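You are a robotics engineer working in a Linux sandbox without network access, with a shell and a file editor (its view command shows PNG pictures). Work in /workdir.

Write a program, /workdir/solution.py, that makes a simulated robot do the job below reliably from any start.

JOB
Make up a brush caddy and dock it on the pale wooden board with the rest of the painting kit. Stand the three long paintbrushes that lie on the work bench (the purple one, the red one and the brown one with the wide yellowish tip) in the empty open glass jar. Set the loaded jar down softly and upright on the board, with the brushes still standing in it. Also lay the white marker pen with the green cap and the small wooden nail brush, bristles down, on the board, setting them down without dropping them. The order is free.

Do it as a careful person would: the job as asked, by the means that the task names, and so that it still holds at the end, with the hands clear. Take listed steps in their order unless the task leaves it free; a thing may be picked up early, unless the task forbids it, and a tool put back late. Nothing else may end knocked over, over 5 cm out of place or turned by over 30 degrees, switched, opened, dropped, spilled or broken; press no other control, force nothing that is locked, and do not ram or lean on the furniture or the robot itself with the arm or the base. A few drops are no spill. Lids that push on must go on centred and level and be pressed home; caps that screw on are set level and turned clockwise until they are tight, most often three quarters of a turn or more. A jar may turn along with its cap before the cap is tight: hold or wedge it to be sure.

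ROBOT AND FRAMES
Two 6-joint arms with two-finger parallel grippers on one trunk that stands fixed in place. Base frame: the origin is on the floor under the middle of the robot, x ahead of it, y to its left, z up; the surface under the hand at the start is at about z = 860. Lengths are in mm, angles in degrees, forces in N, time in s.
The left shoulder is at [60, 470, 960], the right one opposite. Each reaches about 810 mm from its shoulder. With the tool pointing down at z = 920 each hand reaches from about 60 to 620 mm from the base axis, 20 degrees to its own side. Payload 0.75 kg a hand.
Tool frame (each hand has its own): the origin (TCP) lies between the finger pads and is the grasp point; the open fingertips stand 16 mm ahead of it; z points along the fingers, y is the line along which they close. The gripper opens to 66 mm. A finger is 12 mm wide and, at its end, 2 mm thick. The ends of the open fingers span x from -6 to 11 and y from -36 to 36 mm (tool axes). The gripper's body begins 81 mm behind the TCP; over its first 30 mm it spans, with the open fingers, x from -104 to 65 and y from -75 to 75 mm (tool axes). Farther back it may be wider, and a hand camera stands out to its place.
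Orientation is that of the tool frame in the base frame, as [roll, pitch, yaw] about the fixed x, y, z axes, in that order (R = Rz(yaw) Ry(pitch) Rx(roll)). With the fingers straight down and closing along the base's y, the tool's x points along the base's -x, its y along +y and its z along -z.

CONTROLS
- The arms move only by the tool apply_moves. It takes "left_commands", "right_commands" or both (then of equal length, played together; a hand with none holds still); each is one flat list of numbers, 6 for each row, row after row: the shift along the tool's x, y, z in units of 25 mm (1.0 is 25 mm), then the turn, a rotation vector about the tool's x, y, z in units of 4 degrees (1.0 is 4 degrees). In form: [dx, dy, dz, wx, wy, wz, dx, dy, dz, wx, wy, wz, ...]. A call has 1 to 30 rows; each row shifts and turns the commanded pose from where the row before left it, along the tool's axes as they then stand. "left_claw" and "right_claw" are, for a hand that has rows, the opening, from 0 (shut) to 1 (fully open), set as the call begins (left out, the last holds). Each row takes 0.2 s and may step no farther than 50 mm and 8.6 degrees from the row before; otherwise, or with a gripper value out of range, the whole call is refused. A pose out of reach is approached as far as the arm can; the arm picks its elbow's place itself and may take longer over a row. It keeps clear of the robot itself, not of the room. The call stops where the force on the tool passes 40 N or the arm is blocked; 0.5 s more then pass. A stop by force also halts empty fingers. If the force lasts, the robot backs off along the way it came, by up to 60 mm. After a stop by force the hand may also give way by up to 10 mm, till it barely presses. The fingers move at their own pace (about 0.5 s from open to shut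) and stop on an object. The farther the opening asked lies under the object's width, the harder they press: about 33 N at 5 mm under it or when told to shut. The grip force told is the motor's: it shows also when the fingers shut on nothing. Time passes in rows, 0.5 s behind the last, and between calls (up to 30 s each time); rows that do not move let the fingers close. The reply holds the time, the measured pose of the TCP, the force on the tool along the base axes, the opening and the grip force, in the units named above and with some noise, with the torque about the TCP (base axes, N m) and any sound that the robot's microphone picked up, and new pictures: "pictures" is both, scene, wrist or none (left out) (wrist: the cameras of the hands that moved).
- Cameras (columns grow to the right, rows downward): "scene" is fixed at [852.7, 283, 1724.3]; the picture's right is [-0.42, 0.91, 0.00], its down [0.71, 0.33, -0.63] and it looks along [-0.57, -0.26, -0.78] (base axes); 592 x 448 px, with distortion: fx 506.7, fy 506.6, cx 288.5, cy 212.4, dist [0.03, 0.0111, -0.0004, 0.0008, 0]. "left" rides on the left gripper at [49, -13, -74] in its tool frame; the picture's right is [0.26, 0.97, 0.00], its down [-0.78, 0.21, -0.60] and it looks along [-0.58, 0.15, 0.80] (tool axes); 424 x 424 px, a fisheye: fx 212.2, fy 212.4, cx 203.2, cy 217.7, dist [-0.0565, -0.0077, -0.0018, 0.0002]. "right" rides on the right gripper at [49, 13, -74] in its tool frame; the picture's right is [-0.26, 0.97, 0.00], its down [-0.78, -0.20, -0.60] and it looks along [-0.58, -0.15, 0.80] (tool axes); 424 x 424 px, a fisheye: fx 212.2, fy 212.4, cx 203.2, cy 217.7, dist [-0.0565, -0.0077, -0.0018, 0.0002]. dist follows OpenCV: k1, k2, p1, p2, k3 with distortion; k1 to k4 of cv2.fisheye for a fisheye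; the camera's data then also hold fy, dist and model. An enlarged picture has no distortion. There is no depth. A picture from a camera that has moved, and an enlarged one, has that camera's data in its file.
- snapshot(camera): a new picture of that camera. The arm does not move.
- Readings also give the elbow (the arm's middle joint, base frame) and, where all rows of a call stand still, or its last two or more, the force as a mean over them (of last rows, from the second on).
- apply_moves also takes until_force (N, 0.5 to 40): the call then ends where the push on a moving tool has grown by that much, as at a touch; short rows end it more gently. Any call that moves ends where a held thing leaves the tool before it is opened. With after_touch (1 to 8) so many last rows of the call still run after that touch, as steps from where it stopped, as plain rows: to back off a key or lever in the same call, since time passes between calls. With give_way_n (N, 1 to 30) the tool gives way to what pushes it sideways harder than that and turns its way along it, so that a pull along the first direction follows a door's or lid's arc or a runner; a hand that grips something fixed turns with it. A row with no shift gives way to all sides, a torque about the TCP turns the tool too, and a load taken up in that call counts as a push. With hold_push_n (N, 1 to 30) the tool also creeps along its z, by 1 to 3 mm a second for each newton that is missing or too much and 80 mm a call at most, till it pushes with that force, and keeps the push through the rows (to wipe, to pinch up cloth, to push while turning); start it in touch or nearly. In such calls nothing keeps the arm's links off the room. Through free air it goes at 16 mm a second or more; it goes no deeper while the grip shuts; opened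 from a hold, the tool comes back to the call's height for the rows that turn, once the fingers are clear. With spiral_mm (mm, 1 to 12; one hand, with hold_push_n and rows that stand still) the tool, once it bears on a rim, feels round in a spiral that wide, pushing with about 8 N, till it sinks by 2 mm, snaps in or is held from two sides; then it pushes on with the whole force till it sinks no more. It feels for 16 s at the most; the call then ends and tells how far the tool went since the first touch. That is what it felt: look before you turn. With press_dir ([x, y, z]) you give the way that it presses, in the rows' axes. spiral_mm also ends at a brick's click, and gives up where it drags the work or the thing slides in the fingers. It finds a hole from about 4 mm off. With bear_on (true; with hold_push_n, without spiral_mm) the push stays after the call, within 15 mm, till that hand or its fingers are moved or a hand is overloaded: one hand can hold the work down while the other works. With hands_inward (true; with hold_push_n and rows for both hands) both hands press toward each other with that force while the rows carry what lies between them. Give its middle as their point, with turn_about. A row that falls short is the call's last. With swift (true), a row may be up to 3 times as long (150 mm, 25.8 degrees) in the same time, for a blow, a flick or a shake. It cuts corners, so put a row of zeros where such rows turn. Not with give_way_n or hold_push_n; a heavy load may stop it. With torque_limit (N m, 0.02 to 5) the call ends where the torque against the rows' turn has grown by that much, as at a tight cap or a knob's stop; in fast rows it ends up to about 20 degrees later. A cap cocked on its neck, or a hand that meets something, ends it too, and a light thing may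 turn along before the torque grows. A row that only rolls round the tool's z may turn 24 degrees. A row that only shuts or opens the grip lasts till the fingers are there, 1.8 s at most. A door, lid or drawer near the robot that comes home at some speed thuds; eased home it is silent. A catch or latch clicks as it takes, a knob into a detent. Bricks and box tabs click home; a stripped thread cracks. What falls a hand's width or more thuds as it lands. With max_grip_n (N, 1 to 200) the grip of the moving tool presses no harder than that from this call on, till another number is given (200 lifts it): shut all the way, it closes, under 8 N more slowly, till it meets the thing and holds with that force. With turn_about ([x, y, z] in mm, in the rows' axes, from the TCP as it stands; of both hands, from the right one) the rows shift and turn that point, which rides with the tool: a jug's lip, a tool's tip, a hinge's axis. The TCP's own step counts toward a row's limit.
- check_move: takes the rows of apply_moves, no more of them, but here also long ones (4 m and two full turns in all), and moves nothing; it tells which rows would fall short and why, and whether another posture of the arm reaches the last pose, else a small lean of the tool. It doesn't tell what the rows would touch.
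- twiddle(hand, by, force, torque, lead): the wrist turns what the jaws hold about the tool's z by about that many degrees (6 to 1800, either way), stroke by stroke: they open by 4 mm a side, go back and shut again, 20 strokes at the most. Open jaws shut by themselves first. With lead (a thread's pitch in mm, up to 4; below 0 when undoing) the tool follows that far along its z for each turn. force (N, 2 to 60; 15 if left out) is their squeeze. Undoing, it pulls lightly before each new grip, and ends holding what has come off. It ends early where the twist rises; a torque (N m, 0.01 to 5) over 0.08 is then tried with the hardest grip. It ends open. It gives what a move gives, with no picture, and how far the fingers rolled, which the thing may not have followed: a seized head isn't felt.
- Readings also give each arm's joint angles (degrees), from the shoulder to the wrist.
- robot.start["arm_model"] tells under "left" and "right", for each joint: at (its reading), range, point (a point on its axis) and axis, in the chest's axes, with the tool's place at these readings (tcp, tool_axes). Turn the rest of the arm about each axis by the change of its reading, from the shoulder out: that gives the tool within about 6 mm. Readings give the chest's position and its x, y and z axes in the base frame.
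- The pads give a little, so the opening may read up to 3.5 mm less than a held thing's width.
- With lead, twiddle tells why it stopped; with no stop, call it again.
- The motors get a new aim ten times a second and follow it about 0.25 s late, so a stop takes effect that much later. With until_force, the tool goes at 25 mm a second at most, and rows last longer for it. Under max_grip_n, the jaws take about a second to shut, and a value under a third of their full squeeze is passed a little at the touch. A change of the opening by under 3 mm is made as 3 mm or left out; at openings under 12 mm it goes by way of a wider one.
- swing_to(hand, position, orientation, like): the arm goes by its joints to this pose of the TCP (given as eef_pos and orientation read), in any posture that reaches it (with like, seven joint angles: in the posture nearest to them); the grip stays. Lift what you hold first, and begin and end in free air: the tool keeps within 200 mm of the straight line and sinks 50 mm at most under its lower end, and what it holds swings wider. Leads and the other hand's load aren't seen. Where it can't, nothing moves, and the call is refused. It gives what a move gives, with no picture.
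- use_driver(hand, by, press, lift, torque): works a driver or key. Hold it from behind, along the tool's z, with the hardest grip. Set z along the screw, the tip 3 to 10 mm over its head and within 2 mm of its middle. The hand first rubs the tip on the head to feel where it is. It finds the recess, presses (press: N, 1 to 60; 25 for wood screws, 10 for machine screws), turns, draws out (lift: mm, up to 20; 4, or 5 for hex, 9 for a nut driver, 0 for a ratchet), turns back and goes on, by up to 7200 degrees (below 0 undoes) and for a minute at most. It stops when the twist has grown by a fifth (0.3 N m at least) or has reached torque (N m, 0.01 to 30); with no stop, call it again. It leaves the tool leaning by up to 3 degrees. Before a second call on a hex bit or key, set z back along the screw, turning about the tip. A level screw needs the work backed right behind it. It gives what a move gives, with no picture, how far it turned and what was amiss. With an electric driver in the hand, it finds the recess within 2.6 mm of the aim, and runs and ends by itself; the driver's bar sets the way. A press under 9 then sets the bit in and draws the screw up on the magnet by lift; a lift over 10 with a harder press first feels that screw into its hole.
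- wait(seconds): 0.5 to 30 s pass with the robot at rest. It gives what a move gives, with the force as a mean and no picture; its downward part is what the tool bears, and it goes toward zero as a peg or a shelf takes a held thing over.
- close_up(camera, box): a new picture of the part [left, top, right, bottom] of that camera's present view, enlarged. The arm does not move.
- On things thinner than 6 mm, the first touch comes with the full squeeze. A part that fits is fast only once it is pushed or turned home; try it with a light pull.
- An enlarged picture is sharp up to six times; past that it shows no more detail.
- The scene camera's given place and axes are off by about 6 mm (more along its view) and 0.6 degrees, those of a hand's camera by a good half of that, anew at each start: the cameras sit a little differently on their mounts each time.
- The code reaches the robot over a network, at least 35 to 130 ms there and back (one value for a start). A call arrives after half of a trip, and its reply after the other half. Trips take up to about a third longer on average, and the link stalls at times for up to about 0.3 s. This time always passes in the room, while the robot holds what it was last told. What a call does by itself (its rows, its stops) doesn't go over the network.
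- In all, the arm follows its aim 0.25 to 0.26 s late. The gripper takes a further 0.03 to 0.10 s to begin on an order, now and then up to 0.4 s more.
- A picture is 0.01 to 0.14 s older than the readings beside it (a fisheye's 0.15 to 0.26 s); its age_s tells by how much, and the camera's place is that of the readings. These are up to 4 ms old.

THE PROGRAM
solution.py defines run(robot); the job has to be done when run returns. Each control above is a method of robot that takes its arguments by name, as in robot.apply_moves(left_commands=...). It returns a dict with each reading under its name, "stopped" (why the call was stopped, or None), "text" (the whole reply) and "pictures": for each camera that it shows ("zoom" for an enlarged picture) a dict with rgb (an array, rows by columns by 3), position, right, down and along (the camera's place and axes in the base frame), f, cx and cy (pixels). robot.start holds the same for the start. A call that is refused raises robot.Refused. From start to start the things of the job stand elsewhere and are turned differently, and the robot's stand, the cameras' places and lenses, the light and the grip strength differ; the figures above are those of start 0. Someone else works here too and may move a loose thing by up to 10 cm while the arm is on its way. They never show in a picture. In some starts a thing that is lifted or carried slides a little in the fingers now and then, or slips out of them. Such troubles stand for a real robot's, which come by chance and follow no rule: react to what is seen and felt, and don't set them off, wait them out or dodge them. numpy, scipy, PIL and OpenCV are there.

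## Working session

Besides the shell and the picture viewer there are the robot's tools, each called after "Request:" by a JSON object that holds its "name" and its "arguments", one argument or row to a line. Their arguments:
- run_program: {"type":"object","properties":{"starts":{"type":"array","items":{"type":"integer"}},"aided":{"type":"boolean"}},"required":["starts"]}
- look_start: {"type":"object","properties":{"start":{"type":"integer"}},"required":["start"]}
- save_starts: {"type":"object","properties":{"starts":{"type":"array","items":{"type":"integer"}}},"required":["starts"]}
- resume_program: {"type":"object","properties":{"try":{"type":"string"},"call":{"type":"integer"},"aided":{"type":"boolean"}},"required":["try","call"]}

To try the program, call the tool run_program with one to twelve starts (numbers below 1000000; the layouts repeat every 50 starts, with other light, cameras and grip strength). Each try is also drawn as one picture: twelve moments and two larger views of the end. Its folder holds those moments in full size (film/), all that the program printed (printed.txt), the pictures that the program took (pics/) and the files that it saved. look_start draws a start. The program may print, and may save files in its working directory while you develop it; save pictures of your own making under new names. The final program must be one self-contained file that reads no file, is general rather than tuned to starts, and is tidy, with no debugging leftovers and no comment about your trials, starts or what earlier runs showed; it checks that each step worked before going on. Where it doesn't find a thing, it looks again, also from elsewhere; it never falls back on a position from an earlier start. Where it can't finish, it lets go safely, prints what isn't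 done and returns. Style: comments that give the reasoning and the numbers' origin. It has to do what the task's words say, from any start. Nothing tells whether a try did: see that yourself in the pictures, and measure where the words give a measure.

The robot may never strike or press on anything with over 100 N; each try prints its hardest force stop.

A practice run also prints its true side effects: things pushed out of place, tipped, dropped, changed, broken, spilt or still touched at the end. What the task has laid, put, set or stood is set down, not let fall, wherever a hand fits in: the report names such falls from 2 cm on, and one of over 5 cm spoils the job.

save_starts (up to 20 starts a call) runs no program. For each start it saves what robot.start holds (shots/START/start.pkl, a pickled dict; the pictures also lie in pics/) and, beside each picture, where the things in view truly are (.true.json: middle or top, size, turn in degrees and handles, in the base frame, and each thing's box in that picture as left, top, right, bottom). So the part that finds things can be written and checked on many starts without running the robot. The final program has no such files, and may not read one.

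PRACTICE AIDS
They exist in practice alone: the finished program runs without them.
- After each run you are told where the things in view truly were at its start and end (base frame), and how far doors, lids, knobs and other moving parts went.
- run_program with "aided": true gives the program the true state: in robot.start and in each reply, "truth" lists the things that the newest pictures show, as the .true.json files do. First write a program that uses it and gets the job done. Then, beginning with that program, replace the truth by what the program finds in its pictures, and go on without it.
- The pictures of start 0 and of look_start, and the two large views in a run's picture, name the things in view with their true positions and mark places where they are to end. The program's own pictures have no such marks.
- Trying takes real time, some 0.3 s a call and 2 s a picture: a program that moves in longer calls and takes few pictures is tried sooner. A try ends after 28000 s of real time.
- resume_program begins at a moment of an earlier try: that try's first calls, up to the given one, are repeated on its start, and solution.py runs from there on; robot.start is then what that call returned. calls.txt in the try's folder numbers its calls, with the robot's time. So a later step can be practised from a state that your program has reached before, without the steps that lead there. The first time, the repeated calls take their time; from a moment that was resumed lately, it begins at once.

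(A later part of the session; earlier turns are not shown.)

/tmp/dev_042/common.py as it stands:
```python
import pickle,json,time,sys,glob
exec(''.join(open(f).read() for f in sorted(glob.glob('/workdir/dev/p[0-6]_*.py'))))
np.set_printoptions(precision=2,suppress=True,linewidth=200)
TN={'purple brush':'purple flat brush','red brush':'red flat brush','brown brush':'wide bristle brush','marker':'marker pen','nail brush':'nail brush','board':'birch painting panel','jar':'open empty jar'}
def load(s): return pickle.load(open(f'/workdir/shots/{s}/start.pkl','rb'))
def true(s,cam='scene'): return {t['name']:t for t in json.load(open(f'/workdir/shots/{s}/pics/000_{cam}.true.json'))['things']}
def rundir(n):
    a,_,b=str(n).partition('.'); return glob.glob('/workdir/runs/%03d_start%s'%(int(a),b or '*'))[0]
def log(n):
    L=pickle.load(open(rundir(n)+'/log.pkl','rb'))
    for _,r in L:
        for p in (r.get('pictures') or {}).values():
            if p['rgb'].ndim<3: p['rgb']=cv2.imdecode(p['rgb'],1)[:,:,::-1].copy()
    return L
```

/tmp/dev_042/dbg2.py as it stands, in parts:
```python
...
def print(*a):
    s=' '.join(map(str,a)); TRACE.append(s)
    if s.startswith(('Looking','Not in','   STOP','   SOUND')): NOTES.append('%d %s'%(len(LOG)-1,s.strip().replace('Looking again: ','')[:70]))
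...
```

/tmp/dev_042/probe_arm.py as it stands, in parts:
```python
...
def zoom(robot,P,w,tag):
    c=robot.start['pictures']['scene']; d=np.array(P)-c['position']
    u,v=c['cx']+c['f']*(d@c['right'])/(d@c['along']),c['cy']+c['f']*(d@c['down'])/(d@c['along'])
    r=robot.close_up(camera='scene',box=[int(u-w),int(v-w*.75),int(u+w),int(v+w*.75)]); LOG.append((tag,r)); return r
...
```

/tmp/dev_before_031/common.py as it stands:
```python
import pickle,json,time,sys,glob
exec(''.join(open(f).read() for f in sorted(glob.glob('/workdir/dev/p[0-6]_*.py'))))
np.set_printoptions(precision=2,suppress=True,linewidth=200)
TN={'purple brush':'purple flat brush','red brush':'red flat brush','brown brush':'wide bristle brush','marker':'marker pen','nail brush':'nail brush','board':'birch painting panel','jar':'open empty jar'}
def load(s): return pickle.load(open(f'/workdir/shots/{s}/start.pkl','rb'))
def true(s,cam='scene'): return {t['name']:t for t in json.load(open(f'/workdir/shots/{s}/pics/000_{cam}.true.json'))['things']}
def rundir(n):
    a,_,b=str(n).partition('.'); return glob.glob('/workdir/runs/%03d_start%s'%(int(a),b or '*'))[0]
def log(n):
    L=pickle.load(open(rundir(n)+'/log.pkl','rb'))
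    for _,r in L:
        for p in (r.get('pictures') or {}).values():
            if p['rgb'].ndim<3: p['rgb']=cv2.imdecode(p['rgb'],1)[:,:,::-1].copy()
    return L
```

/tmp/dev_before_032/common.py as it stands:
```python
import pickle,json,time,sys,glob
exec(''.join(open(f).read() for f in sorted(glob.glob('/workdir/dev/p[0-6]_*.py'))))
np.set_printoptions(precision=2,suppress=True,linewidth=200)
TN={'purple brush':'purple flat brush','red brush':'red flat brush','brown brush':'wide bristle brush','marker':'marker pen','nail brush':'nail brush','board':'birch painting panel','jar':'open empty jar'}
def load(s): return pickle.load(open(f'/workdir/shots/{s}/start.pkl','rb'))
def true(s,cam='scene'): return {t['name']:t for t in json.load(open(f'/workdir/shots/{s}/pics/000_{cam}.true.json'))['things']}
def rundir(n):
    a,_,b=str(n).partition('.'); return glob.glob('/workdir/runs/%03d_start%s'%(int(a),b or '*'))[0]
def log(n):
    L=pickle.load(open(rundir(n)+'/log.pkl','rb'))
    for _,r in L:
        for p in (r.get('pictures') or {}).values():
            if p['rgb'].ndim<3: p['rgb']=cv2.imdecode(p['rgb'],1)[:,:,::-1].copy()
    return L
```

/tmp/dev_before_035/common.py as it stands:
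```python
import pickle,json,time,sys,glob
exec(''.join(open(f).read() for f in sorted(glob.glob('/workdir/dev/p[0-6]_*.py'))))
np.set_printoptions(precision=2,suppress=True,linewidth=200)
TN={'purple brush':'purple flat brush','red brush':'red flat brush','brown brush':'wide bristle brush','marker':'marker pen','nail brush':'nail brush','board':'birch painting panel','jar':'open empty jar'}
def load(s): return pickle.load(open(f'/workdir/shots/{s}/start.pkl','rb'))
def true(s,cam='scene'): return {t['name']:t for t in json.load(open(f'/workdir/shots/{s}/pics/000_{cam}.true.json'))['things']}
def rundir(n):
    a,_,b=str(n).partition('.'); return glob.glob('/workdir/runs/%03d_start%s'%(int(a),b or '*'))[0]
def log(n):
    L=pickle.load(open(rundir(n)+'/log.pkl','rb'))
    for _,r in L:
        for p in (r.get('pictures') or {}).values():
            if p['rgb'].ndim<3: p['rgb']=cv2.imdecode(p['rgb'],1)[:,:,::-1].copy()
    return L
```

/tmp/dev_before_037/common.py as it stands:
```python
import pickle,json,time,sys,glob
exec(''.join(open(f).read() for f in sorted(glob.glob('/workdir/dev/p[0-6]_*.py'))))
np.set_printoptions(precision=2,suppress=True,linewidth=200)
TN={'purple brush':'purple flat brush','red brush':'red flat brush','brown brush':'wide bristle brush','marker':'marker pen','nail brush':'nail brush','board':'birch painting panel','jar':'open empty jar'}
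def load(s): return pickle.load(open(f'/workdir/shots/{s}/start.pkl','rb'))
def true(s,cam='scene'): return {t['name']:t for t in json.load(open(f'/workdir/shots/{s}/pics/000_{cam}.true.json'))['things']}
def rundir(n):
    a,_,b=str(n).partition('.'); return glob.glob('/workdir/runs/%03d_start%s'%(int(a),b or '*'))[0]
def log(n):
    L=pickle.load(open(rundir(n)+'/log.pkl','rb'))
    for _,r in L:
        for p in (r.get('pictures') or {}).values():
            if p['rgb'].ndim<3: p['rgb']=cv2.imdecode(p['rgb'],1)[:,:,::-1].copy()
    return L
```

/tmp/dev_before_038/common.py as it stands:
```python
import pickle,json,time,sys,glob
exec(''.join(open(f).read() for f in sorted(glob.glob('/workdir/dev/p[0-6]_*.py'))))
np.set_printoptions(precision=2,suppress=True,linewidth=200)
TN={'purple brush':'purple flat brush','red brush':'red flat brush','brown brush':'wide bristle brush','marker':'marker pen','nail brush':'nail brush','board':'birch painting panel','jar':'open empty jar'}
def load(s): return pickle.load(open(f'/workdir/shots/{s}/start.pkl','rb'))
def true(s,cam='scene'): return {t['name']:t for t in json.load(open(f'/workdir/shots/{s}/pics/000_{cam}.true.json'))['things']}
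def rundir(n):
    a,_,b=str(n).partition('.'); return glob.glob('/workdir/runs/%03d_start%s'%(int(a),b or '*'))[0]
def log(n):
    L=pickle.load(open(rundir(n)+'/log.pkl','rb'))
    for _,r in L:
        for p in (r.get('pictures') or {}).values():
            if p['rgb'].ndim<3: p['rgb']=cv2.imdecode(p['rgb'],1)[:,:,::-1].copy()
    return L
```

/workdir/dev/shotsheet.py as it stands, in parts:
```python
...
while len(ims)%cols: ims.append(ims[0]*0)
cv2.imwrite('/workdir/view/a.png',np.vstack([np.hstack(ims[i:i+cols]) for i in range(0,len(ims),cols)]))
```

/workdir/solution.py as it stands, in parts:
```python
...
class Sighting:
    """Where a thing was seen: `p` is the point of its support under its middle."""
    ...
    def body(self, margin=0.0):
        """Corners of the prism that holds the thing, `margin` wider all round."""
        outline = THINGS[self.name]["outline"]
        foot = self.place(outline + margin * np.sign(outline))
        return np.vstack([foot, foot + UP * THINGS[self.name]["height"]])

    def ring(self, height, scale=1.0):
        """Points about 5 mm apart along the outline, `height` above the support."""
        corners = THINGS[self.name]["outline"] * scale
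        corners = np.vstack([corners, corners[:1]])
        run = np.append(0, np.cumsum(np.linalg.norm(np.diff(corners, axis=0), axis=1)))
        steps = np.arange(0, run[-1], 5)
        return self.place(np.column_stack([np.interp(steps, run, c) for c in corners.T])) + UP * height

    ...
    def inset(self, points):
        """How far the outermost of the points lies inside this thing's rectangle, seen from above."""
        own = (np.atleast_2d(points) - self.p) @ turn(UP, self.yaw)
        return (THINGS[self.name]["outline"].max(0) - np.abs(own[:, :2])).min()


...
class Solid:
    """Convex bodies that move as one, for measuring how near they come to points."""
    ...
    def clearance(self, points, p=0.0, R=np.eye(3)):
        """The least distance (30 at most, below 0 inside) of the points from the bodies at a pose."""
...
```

Request:
{"name": "run_program", "arguments": {
  "starts": [5013,5036,5008,5017,5003,5010,5019,5022,5029,5033,5041,5046]
}}

```text
start 5013: the program ran to its end; ended at 335 s after 201 calls; force stops 0; side effects: none; picture: runs/060_start5013/film.png
truly, at the start (base frame, mm): purple flat brush middle [590.0, 203.0, 865.0], turned 5.0 degrees; open empty jar middle [552.0, 59.0, 903.0], turned -39.0 degrees; red flat brush middle [425.0, 397.0, 865.0], turned 155.0 degrees; wide bristle brush middle [495.0, -194.0, 865.0], turned -74.0 degrees; birch painting panel middle [421.0, 34.0, 869.0], turned 94.0 degrees; marker pen middle [308.0, 286.0, 869.0], turned 88.0 degrees; nail brush middle [384.0, -244.0, 877.0], turned 22.0 degrees
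truly, at the end (base frame, mm): purple flat brush middle [420.0, 89.0, 974.0], turned 2.0 degrees; open empty jar middle [398.0, 80.0, 921.0], turned -40.0 degrees; red flat brush middle [418.0, 78.0, 967.0], turned -6.0 degrees; wide bristle brush middle [416.0, 68.0, 971.0], turned -10.0 degrees; birch painting panel middle [416.0, 36.0, 869.0], turned 94.0 degrees; marker pen middle [463.0, 46.0, 888.0], turned 91.0 degrees; nail brush middle [408.0, -6.0, 895.0], turned 51.0 degrees; recipe card middle [380.0, -730.0, 860.0], its own corners [[338.0, -669.0, 860.0], [346.0, -796.0, 860.0], [422.0, -791.0, 860.0], [413.0, -664.0, 860.0]], 100% lying open; weighing dish middle [450.0, 590.0, 875.0], turned -90.0 degrees; batch stamp middle [530.0, -670.0, 899.0], turned -90.0 degrees; porcelain muller middle [585.0, 610.0, 911.0], turned -90.0 degrees
truly, parts that move: right hot plate heat dial turns from 210 (shut) to 0 (open) degrees: 210 at the start, 210 to 210 on the way, 210 at the end
The caddy and the kit are on the board.

start 5036: the program ran to its end; ended at 361 s after 218 calls; force stops 0; side effects: none; picture: runs/060_start5036/film.png
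truly, at the start (base frame, mm): purple flat brush middle [472.0, 332.0, 865.0], turned 69.0 degrees; open empty jar middle [524.0, 123.0, 903.0], turned -38.0 degrees; red flat brush middle [302.0, 365.0, 865.0], turned -88.0 degrees; wide bristle brush middle [402.0, -156.0, 865.0], turned 13.0 degrees; birch painting panel middle [369.0, 53.0, 869.0], turned -102.0 degrees; marker pen middle [361.0, 247.0, 869.0], turned 90.0 degrees; nail brush middle [346.0, -248.0, 877.0], turned -27.0 degrees; recipe card middle [380.0, -730.0, 860.0], its own corners [[338.0, -669.0, 860.0], [347.0, -796.0, 860.0], [422.0, -791.0, 860.0], [413.0, -664.0, 860.0]], 100% lying open; batch stamp middle [530.0, -670.0, 899.0], turned -90.0 degrees
truly, at the end (base frame, mm): purple flat brush middle [422.0, 88.0, 972.0], turned -10.0 degrees; open empty jar middle [399.0, 91.0, 921.0], turned -38.0 degrees; red flat brush middle [419.0, 98.0, 968.0], turned -7.0 degrees; wide bristle brush middle [417.0, 79.0, 973.0], turned 2.0 degrees; birch painting panel middle [367.0, 54.0, 869.0], turned -102.0 degrees; marker pen middle [327.0, 68.0, 887.0], turned 76.0 degrees; nail brush middle [380.0, 5.0, 895.0], turned -67.0 degrees; recipe card middle [380.0, -730.0, 860.0], its own corners [[338.0, -669.0, 860.0], [347.0, -796.0, 860.0], [422.0, -791.0, 860.0], [413.0, -664.0, 860.0]], 100% lying open; weighing dish middle [450.0, 590.0, 875.0], turned -90.0 degrees; pestle middle [407.0, 779.0, 954.0], turned -34.0 degrees; mortar middle [436.0, 760.0, 905.0], turned -60.0 degrees; batch stamp middle [530.0, -670.0, 899.0], turned -90.0 degrees
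The caddy and the kit are on the board.

start 5008: the program ran to its end; ended at 346 s after 201 calls; force stops 0; side effects: none; picture: runs/060_start5008/film.png
truly, at the start (base frame, mm): purple flat brush middle [490.0, 270.0, 865.0], turned -90.0 degrees; open empty jar middle [526.0, 65.0, 903.0], turned -174.0 degrees; red flat brush middle [365.0, 351.0, 865.0], turned 170.0 degrees; wide bristle brush middle [501.0, -113.0, 865.0], turned 85.0 degrees; birch painting panel middle [367.0, 24.0, 869.0], turned -74.0 degrees; marker pen middle [353.0, 222.0, 869.0], turned -98.0 degrees; nail brush middle [461.0, -264.0, 877.0], turned 19.0 degrees
truly, at the end (base frame, mm): purple flat brush middle [339.0, 70.0, 980.0], turned -16.0 degrees; open empty jar middle [330.0, 66.0, 921.0], turned -173.0 degrees; red flat brush middle [351.0, 68.0, 967.0], turned -7.0 degrees; wide bristle brush middle [345.0, 64.0, 974.0], turned 20.0 degrees; birch painting panel middle [365.0, 24.0, 869.0], turned -74.0 degrees; marker pen middle [409.0, 34.0, 887.0], turned 104.0 degrees; nail brush middle [359.0, -20.0, 895.0], turned 69.0 degrees; recipe card middle [380.0, -730.0, 860.0], its own corners [[338.0, -669.0, 860.0], [346.0, -796.0, 860.0], [422.0, -791.0, 860.0], [413.0, -664.0, 860.0]], 100% lying open; weighing dish middle [450.0, 590.0, 875.0], turned -90.0 degrees; mortar middle [436.0, 760.0, 905.0], turned -60.0 degrees; batch stamp middle [530.0, -670.0, 899.0], turned -90.0 degrees
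Looking again: the purple brush is not where it was
The caddy and the kit are on the board.

start 5017: the program ran to its end; ended at 357 s after 220 calls; force stops 0; side effects: none; picture: runs/060_start5017/film.png
truly, at the start (base frame, mm): purple flat brush middle [464.0, 356.0, 865.0], turned -84.0 degrees; open empty jar middle [565.0, 146.0, 903.0], turned 93.0 degrees; red flat brush middle [419.0, 185.0, 865.0], turned -176.0 degrees; wide bristle brush middle [507.0, -86.0, 865.0], turned -95.0 degrees; birch painting panel middle [352.0, 18.0, 869.0], turned -90.0 degrees; marker pen middle [307.0, 322.0, 869.0], turned 103.0 degrees; nail brush middle [375.0, -326.0, 877.0], turned -145.0 degrees
truly, at the end (base frame, mm): purple flat brush middle [398.0, 65.0, 973.0], turned -1.0 degrees; open empty jar middle [374.0, 66.0, 921.0], turned 92.0 degrees; red flat brush middle [393.0, 75.0, 968.0], turned 6.0 degrees; wide bristle brush middle [394.0, 55.0, 973.0], turned 6.0 degrees; birch painting panel middle [352.0, 18.0, 869.0], turned -90.0 degrees; marker pen middle [311.0, 20.0, 887.0], turned 89.0 degrees; nail brush middle [372.0, -20.0, 895.0], turned -51.0 degrees; weighing dish middle [450.0, 590.0, 875.0], turned -90.0 degrees; recipe card middle [380.0, -730.0, 860.0], its own corners [[338.0, -669.0, 860.0], [347.0, -796.0, 860.0], [422.0, -791.0, 860.0], [413.0, -664.0, 860.0]], 100% lying open; pestle middle [407.0, 779.0, 954.0], turned -34.0 degrees; mortar middle [436.0, 760.0, 905.0], turned -60.0 degrees; batch stamp middle [530.0, -670.0, 899.0], turned -90.0 degrees; porcelain muller middle [585.0, 610.0, 911.0], turned -90.0 degrees
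The caddy and the kit are on the board.

start 5003: the program ran to its end; ended at 309 s after 194 calls; force stops 0; side effects: none; picture: runs/060_start5003/film.png
truly, at the start (base frame, mm): purple flat brush middle [428.0, 297.0, 865.0], turned -73.0 degrees; open empty jar middle [506.0, 41.0, 903.0], turned -176.0 degrees; red flat brush middle [344.0, 257.0, 865.0], turned 94.0 degrees; wide bristle brush middle [469.0, -331.0, 865.0], turned 96.0 degrees; birch painting panel middle [315.0, -20.0, 869.0], turned 103.0 degrees; marker pen middle [271.0, 175.0, 869.0], turned -71.0 degrees; nail brush middle [323.0, -244.0, 877.0], turned -139.0 degrees; red pigment jar middle [632.0, -133.0, 917.0], turned -90.0 degrees; red-stained jar lid middle [597.0, -37.0, 865.0], turned 90.0 degrees
truly, at the end (base frame, mm): purple flat brush middle [366.0, -67.0, 972.0], turned -14.0 degrees; open empty jar middle [343.0, -62.0, 921.0], turned 164.0 degrees; red flat brush middle [364.0, -56.0, 968.0], turned -7.0 degrees; wide bristle brush middle [360.0, -76.0, 971.0], turned -13.0 degrees; birch painting panel middle [315.0, -20.0, 869.0], turned 103.0 degrees; marker pen middle [274.0, -36.0, 887.0], turned -75.0 degrees; nail brush middle [327.0, 23.0, 895.0], turned -123.0 degrees; weighing dish middle [400.0, 540.0, 875.0], turned -90.0 degrees; batch stamp middle [480.0, -720.0, 899.0], turned -90.0 degrees; porcelain muller middle [535.0, 560.0, 911.0], turned -90.0 degrees
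truly, parts that move: right hot plate heat dial turns from 210 (shut) to 0 (open) degrees: 210 at the start, 210 to 210 on the way, 210 at the end
The caddy and the kit are on the board.

start 5010: the program ran to its end; ended at 331 s after 205 calls; force stops 0; side effects: none; picture: runs/060_start5010/film.png
truly, at the start (base frame, mm): purple flat brush middle [467.0, 246.0, 865.0], turned -91.0 degrees; open empty jar middle [498.0, -40.0, 903.0], turned -166.0 degrees; red flat brush middle [269.0, 285.0, 865.0], turned 104.0 degrees; wide bristle brush middle [477.0, -313.0, 865.0], turned 97.0 degrees; birch painting panel middle [341.0, -89.0, 869.0], turned 88.0 degrees; marker pen middle [394.0, 226.0, 869.0], turned -102.0 degrees; nail brush middle [277.0, -244.0, 877.0], turned 10.0 degrees; red pigment jar middle [632.0, -133.0, 917.0], turned -90.0 degrees; red-stained jar lid middle [597.0, -37.0, 865.0], turned 90.0 degrees
truly, at the end (base frame, mm): purple flat brush middle [362.0, -70.0, 975.0], turned -67.0 degrees; open empty jar middle [363.0, -46.0, 921.0], turned -166.0 degrees; red flat brush middle [374.0, -48.0, 972.0], turned -39.0 degrees; wide bristle brush middle [384.0, -51.0, 970.0], turned 2.0 degrees; birch painting panel middle [338.0, -87.0, 869.0], turned 89.0 degrees; marker pen middle [298.0, -86.0, 887.0], turned 88.0 degrees; nail brush middle [358.0, -129.0, 895.0], turned -51.0 degrees; pestle middle [357.0, 729.0, 954.0], turned -34.0 degrees; weighing dish middle [400.0, 540.0, 875.0], turned -90.0 degrees; mortar middle [386.0, 710.0, 905.0], turned -60.0 degrees; recipe card middle [330.0, -780.0, 860.0], its own corners [[288.0, -719.0, 860.0], [297.0, -846.0, 860.0], [372.0, -841.0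, 860.0], [363.0, -714.0, 860.0]], 100% lying open; batch stamp middle [480.0, -720.0, 899.0], turned -90.0 degrees; porcelain muller middle [535.0, 560.0, 911.0], turned -90.0 degrees
truly, parts that move: right hot plate heat dial turns from 210 (shut) to 0 (open) degrees: 210 at the start, 210 to 210 on the way, 210 at the end
The caddy and the kit are on the board.

start 5019: the program ran to its end; ended at 331 s after 201 calls; force stops 0; side effects: none; picture: runs/060_start5019/film.png
truly, at the start (base frame, mm): purple flat brush middle [385.0, 185.0, 865.0], turned 121.0 degrees; open empty jar middle [452.0, -59.0, 903.0], turned -167.0 degrees; red flat brush middle [298.0, 207.0, 865.0], turned 93.0 degrees; wide bristle brush middle [416.0, -301.0, 865.0], turned 77.0 degrees; birch painting panel middle [256.0, -48.0, 869.0], turned -73.0 degrees; marker pen middle [229.0, 199.0, 869.0], turned 109.0 degrees; nail brush middle [307.0, -359.0, 877.0], turned -167.0 degrees; red pigment jar middle [582.0, -183.0, 917.0], turned -90.0 degrees; red-stained jar lid middle [547.0, -87.0, 865.0], turned 90.0 degrees; lilac tissue middle [549.0, -303.0, 860.0], its own corners [[527.0, -226.0, 860.0], [476.0, -334.0, 860.0], [571.0, -379.0, 860.0], [622.0, -271.0, 860.0]], 100% lying open; pencil middle [571.0, -242.0, 863.0], turned 157.0 degrees; white tissue middle [547.0, -324.0, 861.0], its own corners [[518.0, -250.0, 861.0], [477.0, -362.0, 860.0], [575.0, -398.0, 860.0], [616.0, -286.0, 862.0]], 100% lying open; violet pigment jar middle [620.0, -108.0, 917.0], turned -90.0 degrees; navy jar lid middle [584.0, 31.0, 865.0], turned -90.0 degrees; pigment spoon middle [550.0, 175.0, 867.0], turned 5.0 degrees; ochre pigment jar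 middle [644.0, -228.0, 918.0], turned -90.0 degrees
truly, at the end (base frame, mm): purple flat brush middle [312.0, -90.0, 973.0], turned -16.0 degrees; open empty jar middle [289.0, -84.0, 921.0], turned -165.0 degrees; red flat brush middle [310.0, -79.0, 968.0], turned -12.0 degrees; wide bristle brush middle [304.0, -101.0, 971.0], turned -26.0 degrees; birch painting panel middle [258.0, -47.0, 869.0], turned -73.0 degrees; marker pen middle [208.0, -59.0, 887.0], turned 113.0 degrees; nail brush middle [264.0, -9.0, 895.0], turned -118.0 degrees; mortar middle [336.0, 660.0, 905.0], turned -60.0 degrees; weighing dish middle [350.0, 490.0, 875.0], turned -90.0 degrees; recipe card middle [280.0, -830.0, 860.0], its own corners [[238.0, -769.0, 860.0], [247.0, -896.0, 860.0], [322.0, -891.0, 860.0], [313.0, -764.0, 860.0]], 100% lying open; batch stamp middle [430.0, -770.0, 899.0], turned -90.0 degrees
truly, parts that move: right hot plate heat dial turns from 210 (shut) to 0 (open) degrees: 210 at the start, 210 to 210 on the way, 210 at the end
The caddy and the kit are on the board.

start 5022: the program ran to its end; ended at 316 s after 183 calls; force stops 0; side effects: none; picture: runs/060_start5022/film.png
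truly, at the start (base frame, mm): purple flat brush middle [377.0, 280.0, 865.0], turned 76.0 degrees; open empty jar middle [442.0, -33.0, 903.0], turned 154.0 degrees; red flat brush middle [300.0, 170.0, 865.0], turned -90.0 degrees; wide bristle brush middle [403.0, -381.0, 865.0], turned 71.0 degrees; birch painting panel middle [285.0, -69.0, 869.0], turned 86.0 degrees; marker pen middle [251.0, 113.0, 869.0], turned 72.0 degrees; nail brush middle [304.0, -264.0, 877.0], turned 80.0 degrees; red pigment jar middle [582.0, -183.0, 917.0], turned -90.0 degrees; red-stained jar lid middle [547.0, -87.0, 865.0], turned 90.0 degrees; lilac tissue middle [549.0, -303.0, 860.0], its own corners [[527.0, -226.0, 860.0], [476.0, -334.0, 860.0], [571.0, -379.0, 860.0], [622.0, -271.0, 860.0]], 100% lying open; pencil middle [571.0, -242.0, 863.0], turned 157.0 degrees; white tissue middle [547.0, -324.0, 861.0], its own corners [[518.0, -250.0, 861.0], [477.0, -362.0, 860.0], [575.0, -398.0, 860.0], [616.0, -286.0, 862.0]], 100% lying open; violet pigment jar middle [620.0, -108.0, 917.0], turned -90.0 degrees; dried dye root middle [656.0, -233.0, 951.0], turned -115.0 degrees; navy jar lid middle [584.0, 31.0, 865.0], turned -90.0 degrees; pigment spoon middle [550.0, 175.0, 867.0], turned 5.0 degrees
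truly, at the end (base frame, mm): purple flat brush middle [333.0, -23.0, 973.0], turned -9.0 degrees; open empty jar middle [309.0, -24.0, 921.0], turned 154.0 degrees; red flat brush middle [328.0, -12.0, 969.0], turned -2.0 degrees; wide bristle brush middle [329.0, -33.0, 970.0], turned -15.0 degrees; birch painting panel middle [287.0, -69.0, 869.0], turned 86.0 degrees; marker pen middle [241.0, -69.0, 887.0], turned -93.0 degrees; nail brush middle [301.0, -112.0, 895.0], turned -61.0 degrees; weighing dish middle [350.0, 490.0, 875.0], turned -90.0 degrees; recipe card middle [280.0, -830.0, 860.0], its own corners [[238.0, -769.0, 860.0], [247.0, -896.0, 860.0], [322.0, -891.0, 860.0], [313.0, -764.0, 860.0]], 100% lying open; porcelain muller middle [485.0, 510.0, 911.0], turned -90.0 degrees
truly, parts that move: right hot plate heat dial turns from 210 (shut) to 0 (open) degrees: 210 at the start, 210 to 210 on the way, 210 at the end
The caddy and the kit are on the board.

start 5029: the program ran to its end; ended at 351 s after 206 calls; force stops 0; side effects: none; picture: runs/060_start5029/film.png
truly, at the start (base frame, mm): purple flat brush middle [421.0, 227.0, 865.0], turned -66.0 degrees; open empty jar middle [504.0, 9.0, 903.0], turned -9.0 degrees; red flat brush middle [350.0, 120.0, 865.0], turned -90.0 degrees; wide bristle brush middle [466.0, -374.0, 865.0], turned -108.0 degrees; birch painting panel middle [339.0, -159.0, 869.0], turned -96.0 degrees; marker pen middle [289.0, 111.0, 869.0], turned 116.0 degrees; nail brush middle [366.0, -326.0, 877.0], turned 92.0 degrees; red-stained jar lid middle [597.0, -137.0, 865.0], turned 90.0 degrees; red pigment jar middle [632.0, -233.0, 917.0], turned -90.0 degrees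; violet pigment jar middle [670.0, -158.0, 917.0], turned -90.0 degrees; pencil middle [621.0, -292.0, 863.0], turned 157.0 degrees; lilac tissue middle [599.0, -353.0, 860.0], its own corners [[577.0, -276.0, 860.0], [526.0, -384.0, 860.0], [621.0, -429.0, 860.0], [672.0, -321.0, 860.0]], 100% lying open; white tissue middle [597.0, -374.0, 861.0], its own corners [[568.0, -300.0, 861.0], [527.0, -412.0, 860.0], [625.0, -448.0, 860.0], [666.0, -336.0, 862.0]], 100% lying open; pigment spoon middle [600.0, 125.0, 867.0], turned 5.0 degrees
truly, at the end (base frame, mm): purple flat brush middle [391.0, -99.0, 974.0], turned -3.0 degrees; open empty jar middle [369.0, -107.0, 921.0], turned -9.0 degrees; red flat brush middle [389.0, -108.0, 967.0], turned -7.0 degrees; wide bristle brush middle [387.0, -119.0, 971.0], turned -6.0 degrees; birch painting panel middle [339.0, -159.0, 869.0], turned -96.0 degrees; marker pen middle [296.0, -151.0, 887.0], turned 83.0 degrees; nail brush middle [354.0, -188.0, 895.0], turned -57.0 degrees; weighing dish middle [400.0, 440.0, 875.0], turned -90.0 degrees; recipe card middle [330.0, -880.0, 860.0], its own corners [[288.0, -819.0, 860.0], [297.0, -946.0, 860.0], [372.0, -941.0, 860.0], [363.0, -814.0, 860.0]], 100% lying open; batch stamp middle [480.0, -820.0, 899.0], turned -90.0 degrees
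truly, parts that move: right hot plate heat dial turns from 210 (shut) to 0 (open) degrees: 210 at the start, 210 to 210 on the way, 210 at the end; left hot plate heat dial turns from 210 (shut) to 0 (open) degrees: 210 at the start, 210 to 210 on the way, 210 at the end
Looking again: the purple brush is not where it was
The caddy and the kit are on the board.

start 5033: the program ran to its end; ended at 350 s after 209 calls; force stops 0; side effects: none; picture: runs/060_start5033/film.png
truly, at the start (base frame, mm): purple flat brush middle [475.0, 176.0, 865.0], turned 4.0 degrees; open empty jar middle [490.0, 59.0, 903.0], turned -28.0 degrees; red flat brush middle [391.0, 366.0, 865.0], turned -18.0 degrees; wide bristle brush middle [392.0, -194.0, 865.0], turned 5.0 degrees; birch painting panel middle [317.0, 7.0, 869.0], turned 83.0 degrees; marker pen middle [355.0, 254.0, 869.0], turned -19.0 degrees; nail brush middle [367.0, -327.0, 877.0], turned 44.0 degrees; red pigment jar middle [632.0, -83.0, 917.0], turned -90.0 degrees; red-stained jar lid middle [597.0, 12.0, 865.0], turned 90.0 degrees; pigment spoon middle [600.0, 275.0, 867.0], turned 5.0 degrees; navy jar lid middle [634.0, 131.0, 865.0], turned -90.0 degrees; lilac tissue middle [599.0, -203.0, 860.0], its own corners [[577.0, -126.0, 860.0], [526.0, -235.0, 860.0], [621.0, -279.0, 860.0], [672.0, -171.0, 860.0]], 100% lying open; pencil middle [621.0, -142.0, 863.0], turned 157.0 degrees; white tissue middle [597.0, -224.0, 861.0], its own corners [[568.0, -150.0, 861.0], [527.0, -262.0, 860.0], [625.0, -298.0, 860.0], [666.0, -186.0, 862.0]], 100% lying open
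truly, at the end (base frame, mm): purple flat brush middle [365.0, 70.0, 976.0], turned 11.0 degrees; open empty jar middle [347.0, 54.0, 921.0], turned -28.0 degrees; red flat brush middle [367.0, 61.0, 967.0], turned 8.0 degrees; wide bristle brush middle [369.0, 49.0, 972.0], turned 16.0 degrees; birch painting panel middle [320.0, 6.0, 869.0], turned 83.0 degrees; marker pen middle [278.0, 13.0, 887.0], turned 82.0 degrees; nail brush middle [337.0, -34.0, 895.0], turned -60.0 degrees; weighing dish middle [400.0, 590.0, 875.0], turned -90.0 degrees; pestle middle [357.0, 779.0, 954.0], turned -34.0 degrees; mortar middle [386.0, 760.0, 905.0], turned -60.0 degrees; batch stamp middle [480.0, -670.0, 899.0], turned -90.0 degrees; porcelain muller middle [535.0, 610.0, 911.0], turned -90.0 degrees; ink pad middle [380.0, -900.0, 868.0], turned -90.0 degrees
truly, parts that move: right hot plate heat dial turns from 210 (shut) to 0 (open) degrees: 210 at the start, 210 to 210 on the way, 210 at the end
The caddy and the kit are on the board.

start 5041: the program ran to its end; ended at 333 s after 201 calls; force stops 0; side effects: none; picture: runs/060_start5041/film.png
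truly, at the start (base frame, mm): purple flat brush middle [390.0, 170.0, 865.0], turned -90.0 degrees; open empty jar middle [465.0, 23.0, 903.0], turned -48.0 degrees; red flat brush middle [323.0, 206.0, 865.0], turned 93.0 degrees; wide bristle brush middle [433.0, -345.0, 865.0], turned 85.0 degrees; birch painting panel middle [259.0, -63.0, 869.0], turned -111.0 degrees; marker pen middle [247.0, 224.0, 869.0], turned -102.0 degrees; nail brush middle [222.0, -319.0, 877.0], turned -82.0 degrees; red-stained jar lid middle [547.0, -87.0, 865.0], turned 90.0 degrees; red pigment jar middle [582.0, -183.0, 917.0], turned -90.0 degrees; pigment spoon middle [550.0, 175.0, 867.0], turned 5.0 degrees; navy jar lid middle [584.0, 31.0, 865.0], turned -90.0 degrees; violet pigment jar middle [620.0, -108.0, 917.0], turned -90.0 degrees; pencil middle [571.0, -242.0, 863.0], turned 157.0 degrees; lilac tissue middle [549.0, -303.0, 860.0], its own corners [[527.0, -226.0, 860.0], [476.0, -334.0, 860.0], [571.0, -379.0, 860.0], [622.0, -271.0, 860.0]], 100% lying open; white tissue middle [547.0, -324.0, 861.0], its own corners [[518.0, -250.0, 861.0], [477.0, -362.0, 860.0], [575.0, -398.0, 860.0], [616.0, -286.0, 862.0]], 100% lying open; ochre pigment jar middle [644.0, -228.0, 918.0], turned -90.0 degrees
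truly, at the end (base frame, mm): purple flat brush middle [295.0, -56.0, 977.0], turned -58.0 degrees; open empty jar middle [297.0, -32.0, 921.0], turned -48.0 degrees; red flat brush middle [317.0, -38.0, 967.0], turned -12.0 degrees; wide bristle brush middle [313.0, -47.0, 973.0], turned -9.0 degrees; birch painting panel middle [259.0, -63.0, 869.0], turned -111.0 degrees; marker pen middle [224.0, -47.0, 886.0], turned 66.0 degrees; nail brush middle [265.0, -105.0, 895.0], turned 112.0 degrees; weighing dish middle [350.0, 490.0, 875.0], turned -90.0 degrees; recipe card middle [280.0, -830.0, 860.0], its own corners [[238.0, -769.0, 860.0], [247.0, -896.0, 860.0], [322.0, -891.0, 860.0], [313.0, -764.0, 860.0]], 100% lying open; batch stamp middle [430.0, -770.0, 899.0], turned -90.0 degrees
truly, parts that move: right hot plate heat dial turns from 210 (shut) to 0 (open) degrees: 210 at the start, 210 to 210 on the way, 210 at the end
The caddy and the kit are on the board.

start 5046: the program ran to its end; ended at 311 s after 187 calls; force stops 0; side effects: none; picture: runs/060_start5046/film.png
truly, at the start (base frame, mm): purple flat brush middle [390.0, 220.0, 865.0], turned -90.0 degrees; open empty jar middle [456.0, 93.0, 903.0], turned 82.0 degrees; red flat brush middle [327.0, 206.0, 865.0], turned -77.0 degrees; wide bristle brush middle [412.0, -190.0, 865.0], turned 89.0 degrees; birch painting panel middle [290.0, -10.0, 869.0], turned -90.0 degrees; marker pen middle [230.0, 269.0, 869.0], turned 59.0 degrees; nail brush middle [318.0, -248.0, 877.0], turned 53.0 degrees; red pigment jar middle [582.0, -133.0, 917.0], turned -90.0 degrees; pigment spoon middle [550.0, 225.0, 867.0], turned 5.0 degrees; red-stained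 jar lid middle [547.0, -38.0, 865.0], turned 90.0 degrees; lilac tissue middle [549.0, -253.0, 860.0], its own corners [[527.0, -176.0, 860.0], [476.0, -285.0, 860.0], [571.0, -329.0, 860.0], [622.0, -221.0, 860.0]], 100% lying open; pencil middle [571.0, -192.0, 863.0], turned 157.0 degrees; navy jar lid middle [584.0, 81.0, 865.0], turned -90.0 degrees; violet pigment jar middle [620.0, -58.0, 917.0], turned -90.0 degrees; granite grinding slab middle [565.0, 385.0, 870.0], turned -87.0 degrees; white tissue middle [547.0, -274.0, 861.0], its own corners [[518.0, -200.0, 861.0], [477.0, -312.0, 860.0], [575.0, -348.0, 860.0], [616.0, -236.0, 862.0]], 100% lying open
truly, at the end (base frame, mm): purple flat brush middle [337.0, 41.0, 973.0], turned -8.0 degrees; open empty jar middle [314.0, 38.0, 921.0], turned 83.0 degrees; red flat brush middle [333.0, 31.0, 967.0], turned -15.0 degrees; wide bristle brush middle [326.0, 31.0, 977.0], turned 18.0 degrees; birch painting panel middle [290.0, -10.0, 869.0], turned -90.0 degrees; marker pen middle [245.0, -5.0, 887.0], turned 89.0 degrees; nail brush middle [306.0, -47.0, 895.0], turned 128.0 degrees; pestle middle [307.0, 729.0, 954.0], turned -34.0 degrees; weighing dish middle [350.0, 540.0, 875.0], turned -90.0 degrees; mortar middle [336.0, 710.0, 905.0], turned -60.0 degrees; recipe card middle [280.0, -780.0, 860.0], its own corners [[238.0, -719.0, 860.0], [246.0, -846.0, 860.0], [322.0, -841.0, 860.0], [313.0, -714.0, 860.0]], 100% lying open; porcelain muller middle [485.0, 560.0, 911.0], turned -90.0 degrees
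The caddy and the kit are on the board.
```

```bash
cd /workdir && cmp solution.py /tmp/solution_060.py && cmp solution.py runs/060_start5046/solution.py && python - <<'E'
import sys; sys.path.insert(0,'dev')
from common import *
D={5013:((416,36,94),(398,80,0),(463,46,91),(408,-6,51)),
5036:((367,54,-102),(399,91,0),(327,68,76),(380,5,-67)),
5008:((365,24,-74),(330,66,0),(409,34,104),(359,-20,69)),
5017:((352,18,-90),(374,66,0),(311,20,89),(372,-20,-51)),
5003:((315,-20,103),(343,-62,0),(274,-36,-75),(327,23,-123)),
5010:((338,-87,89),(363,-46,0),(298,-86,88),(358,-129,-51)),
5019:((258,-47,-73),(289,-84,0),(208,-59,113),(264,-9,-118)),
5022:((287,-69,86),(309,-24,0),(241,-69,-93),(301,-112,-61)),
5029:((339,-159,-96),(369,-107,0),(296,-151,83),(354,-188,-57)),
5033:((320,6,83),(347,54,0),(278,13,82),(337,-34,-60)),
5041:((259,-63,-111),(297,-32,0),(224,-47,66),(265,-105,112)),
5046:((290,-10,-90),(314,38,0),(245,-5,89),(306,-47,128))}
ims=[]
for s,(b,j,m,n) in D.items():
    S=lambda k,v:Sighting(k,(v[0],v[1],0),v[2])
    B=S('board',b); T=[S('jar',j),S('marker',m),S('nail brush',n)]
    print(s,'outline inset',[int(B.inset(t.ring(0))) for t in T],'apart',[int(Solid([a.body()]).clearance(c.ring(9))) for a,c in((T[1],T[2]),(T[1],T[0]),(T[2],T[0]))])
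    f=sorted(glob.glob(f'runs/060_start{s}/pics/*zoom.png'))[-1]
    im=cv2.resize(cv2.imread(f),(396,300),interpolation=cv2.INTER_AREA); cv2.putText(im,str(s),(3,15),0,0.55,(0,255,255),1); ims.append(im)
cv2.imwrite('view/a.png',np.vstack([np.hstack(ims[i:i+4]) for i in (0,4,8)]))
E
```

```text
5013 outline inset [11, 5, 6] apart [7, 21, 15]
5036 outline inset [8, 11, 0] apart [19, 22, 13]
5008 outline inset [6, 8, 5] apart [15, 27, 16]
5017 outline inset [8, 13, 6] apart [13, 19, 14]
5003 outline inset [9, 10, 2] apart [16, 19, 14]
5010 outline inset [7, 14, 4] apart [12, 21, 11]
5019 outline inset [12, -2, 6] apart [18, 22, 8]
5022 outline inset [10, 8, 3] apart [17, 23, 12]
5029 outline inset [2, 11, 8] apart [12, 23, 11]
5033 outline inset [5, 12, 5] apart [17, 20, 13]
5041 outline inset [7, 14, 3] apart [9, 17, 10]
5046 outline inset [7, 9, 9] apart [13, 25, 13]
```

View /workdir/view/a.png

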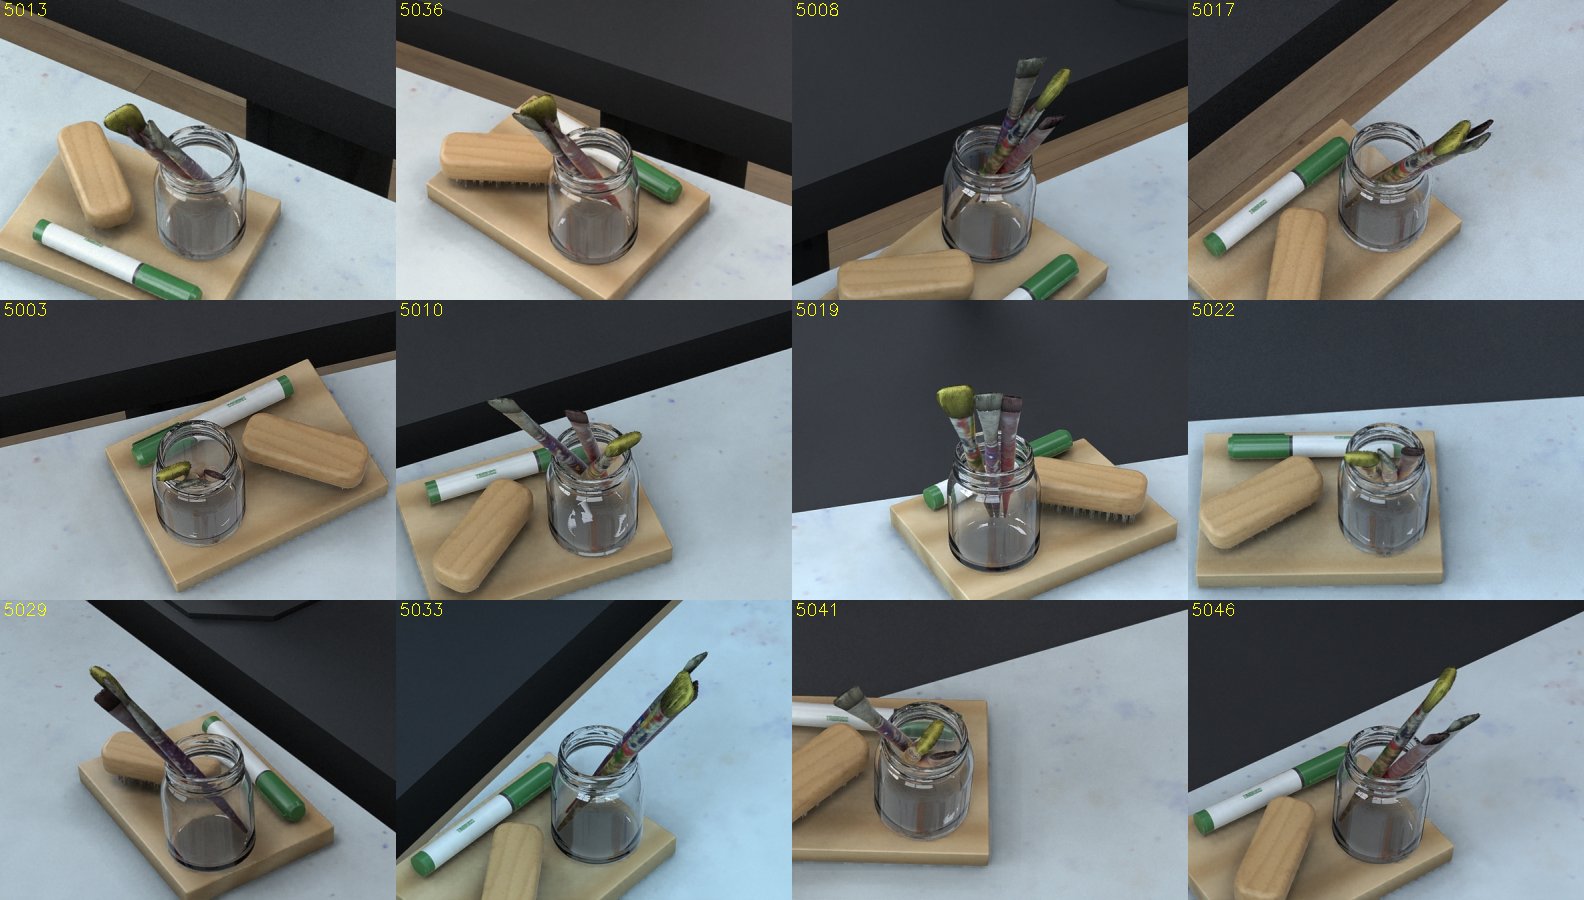

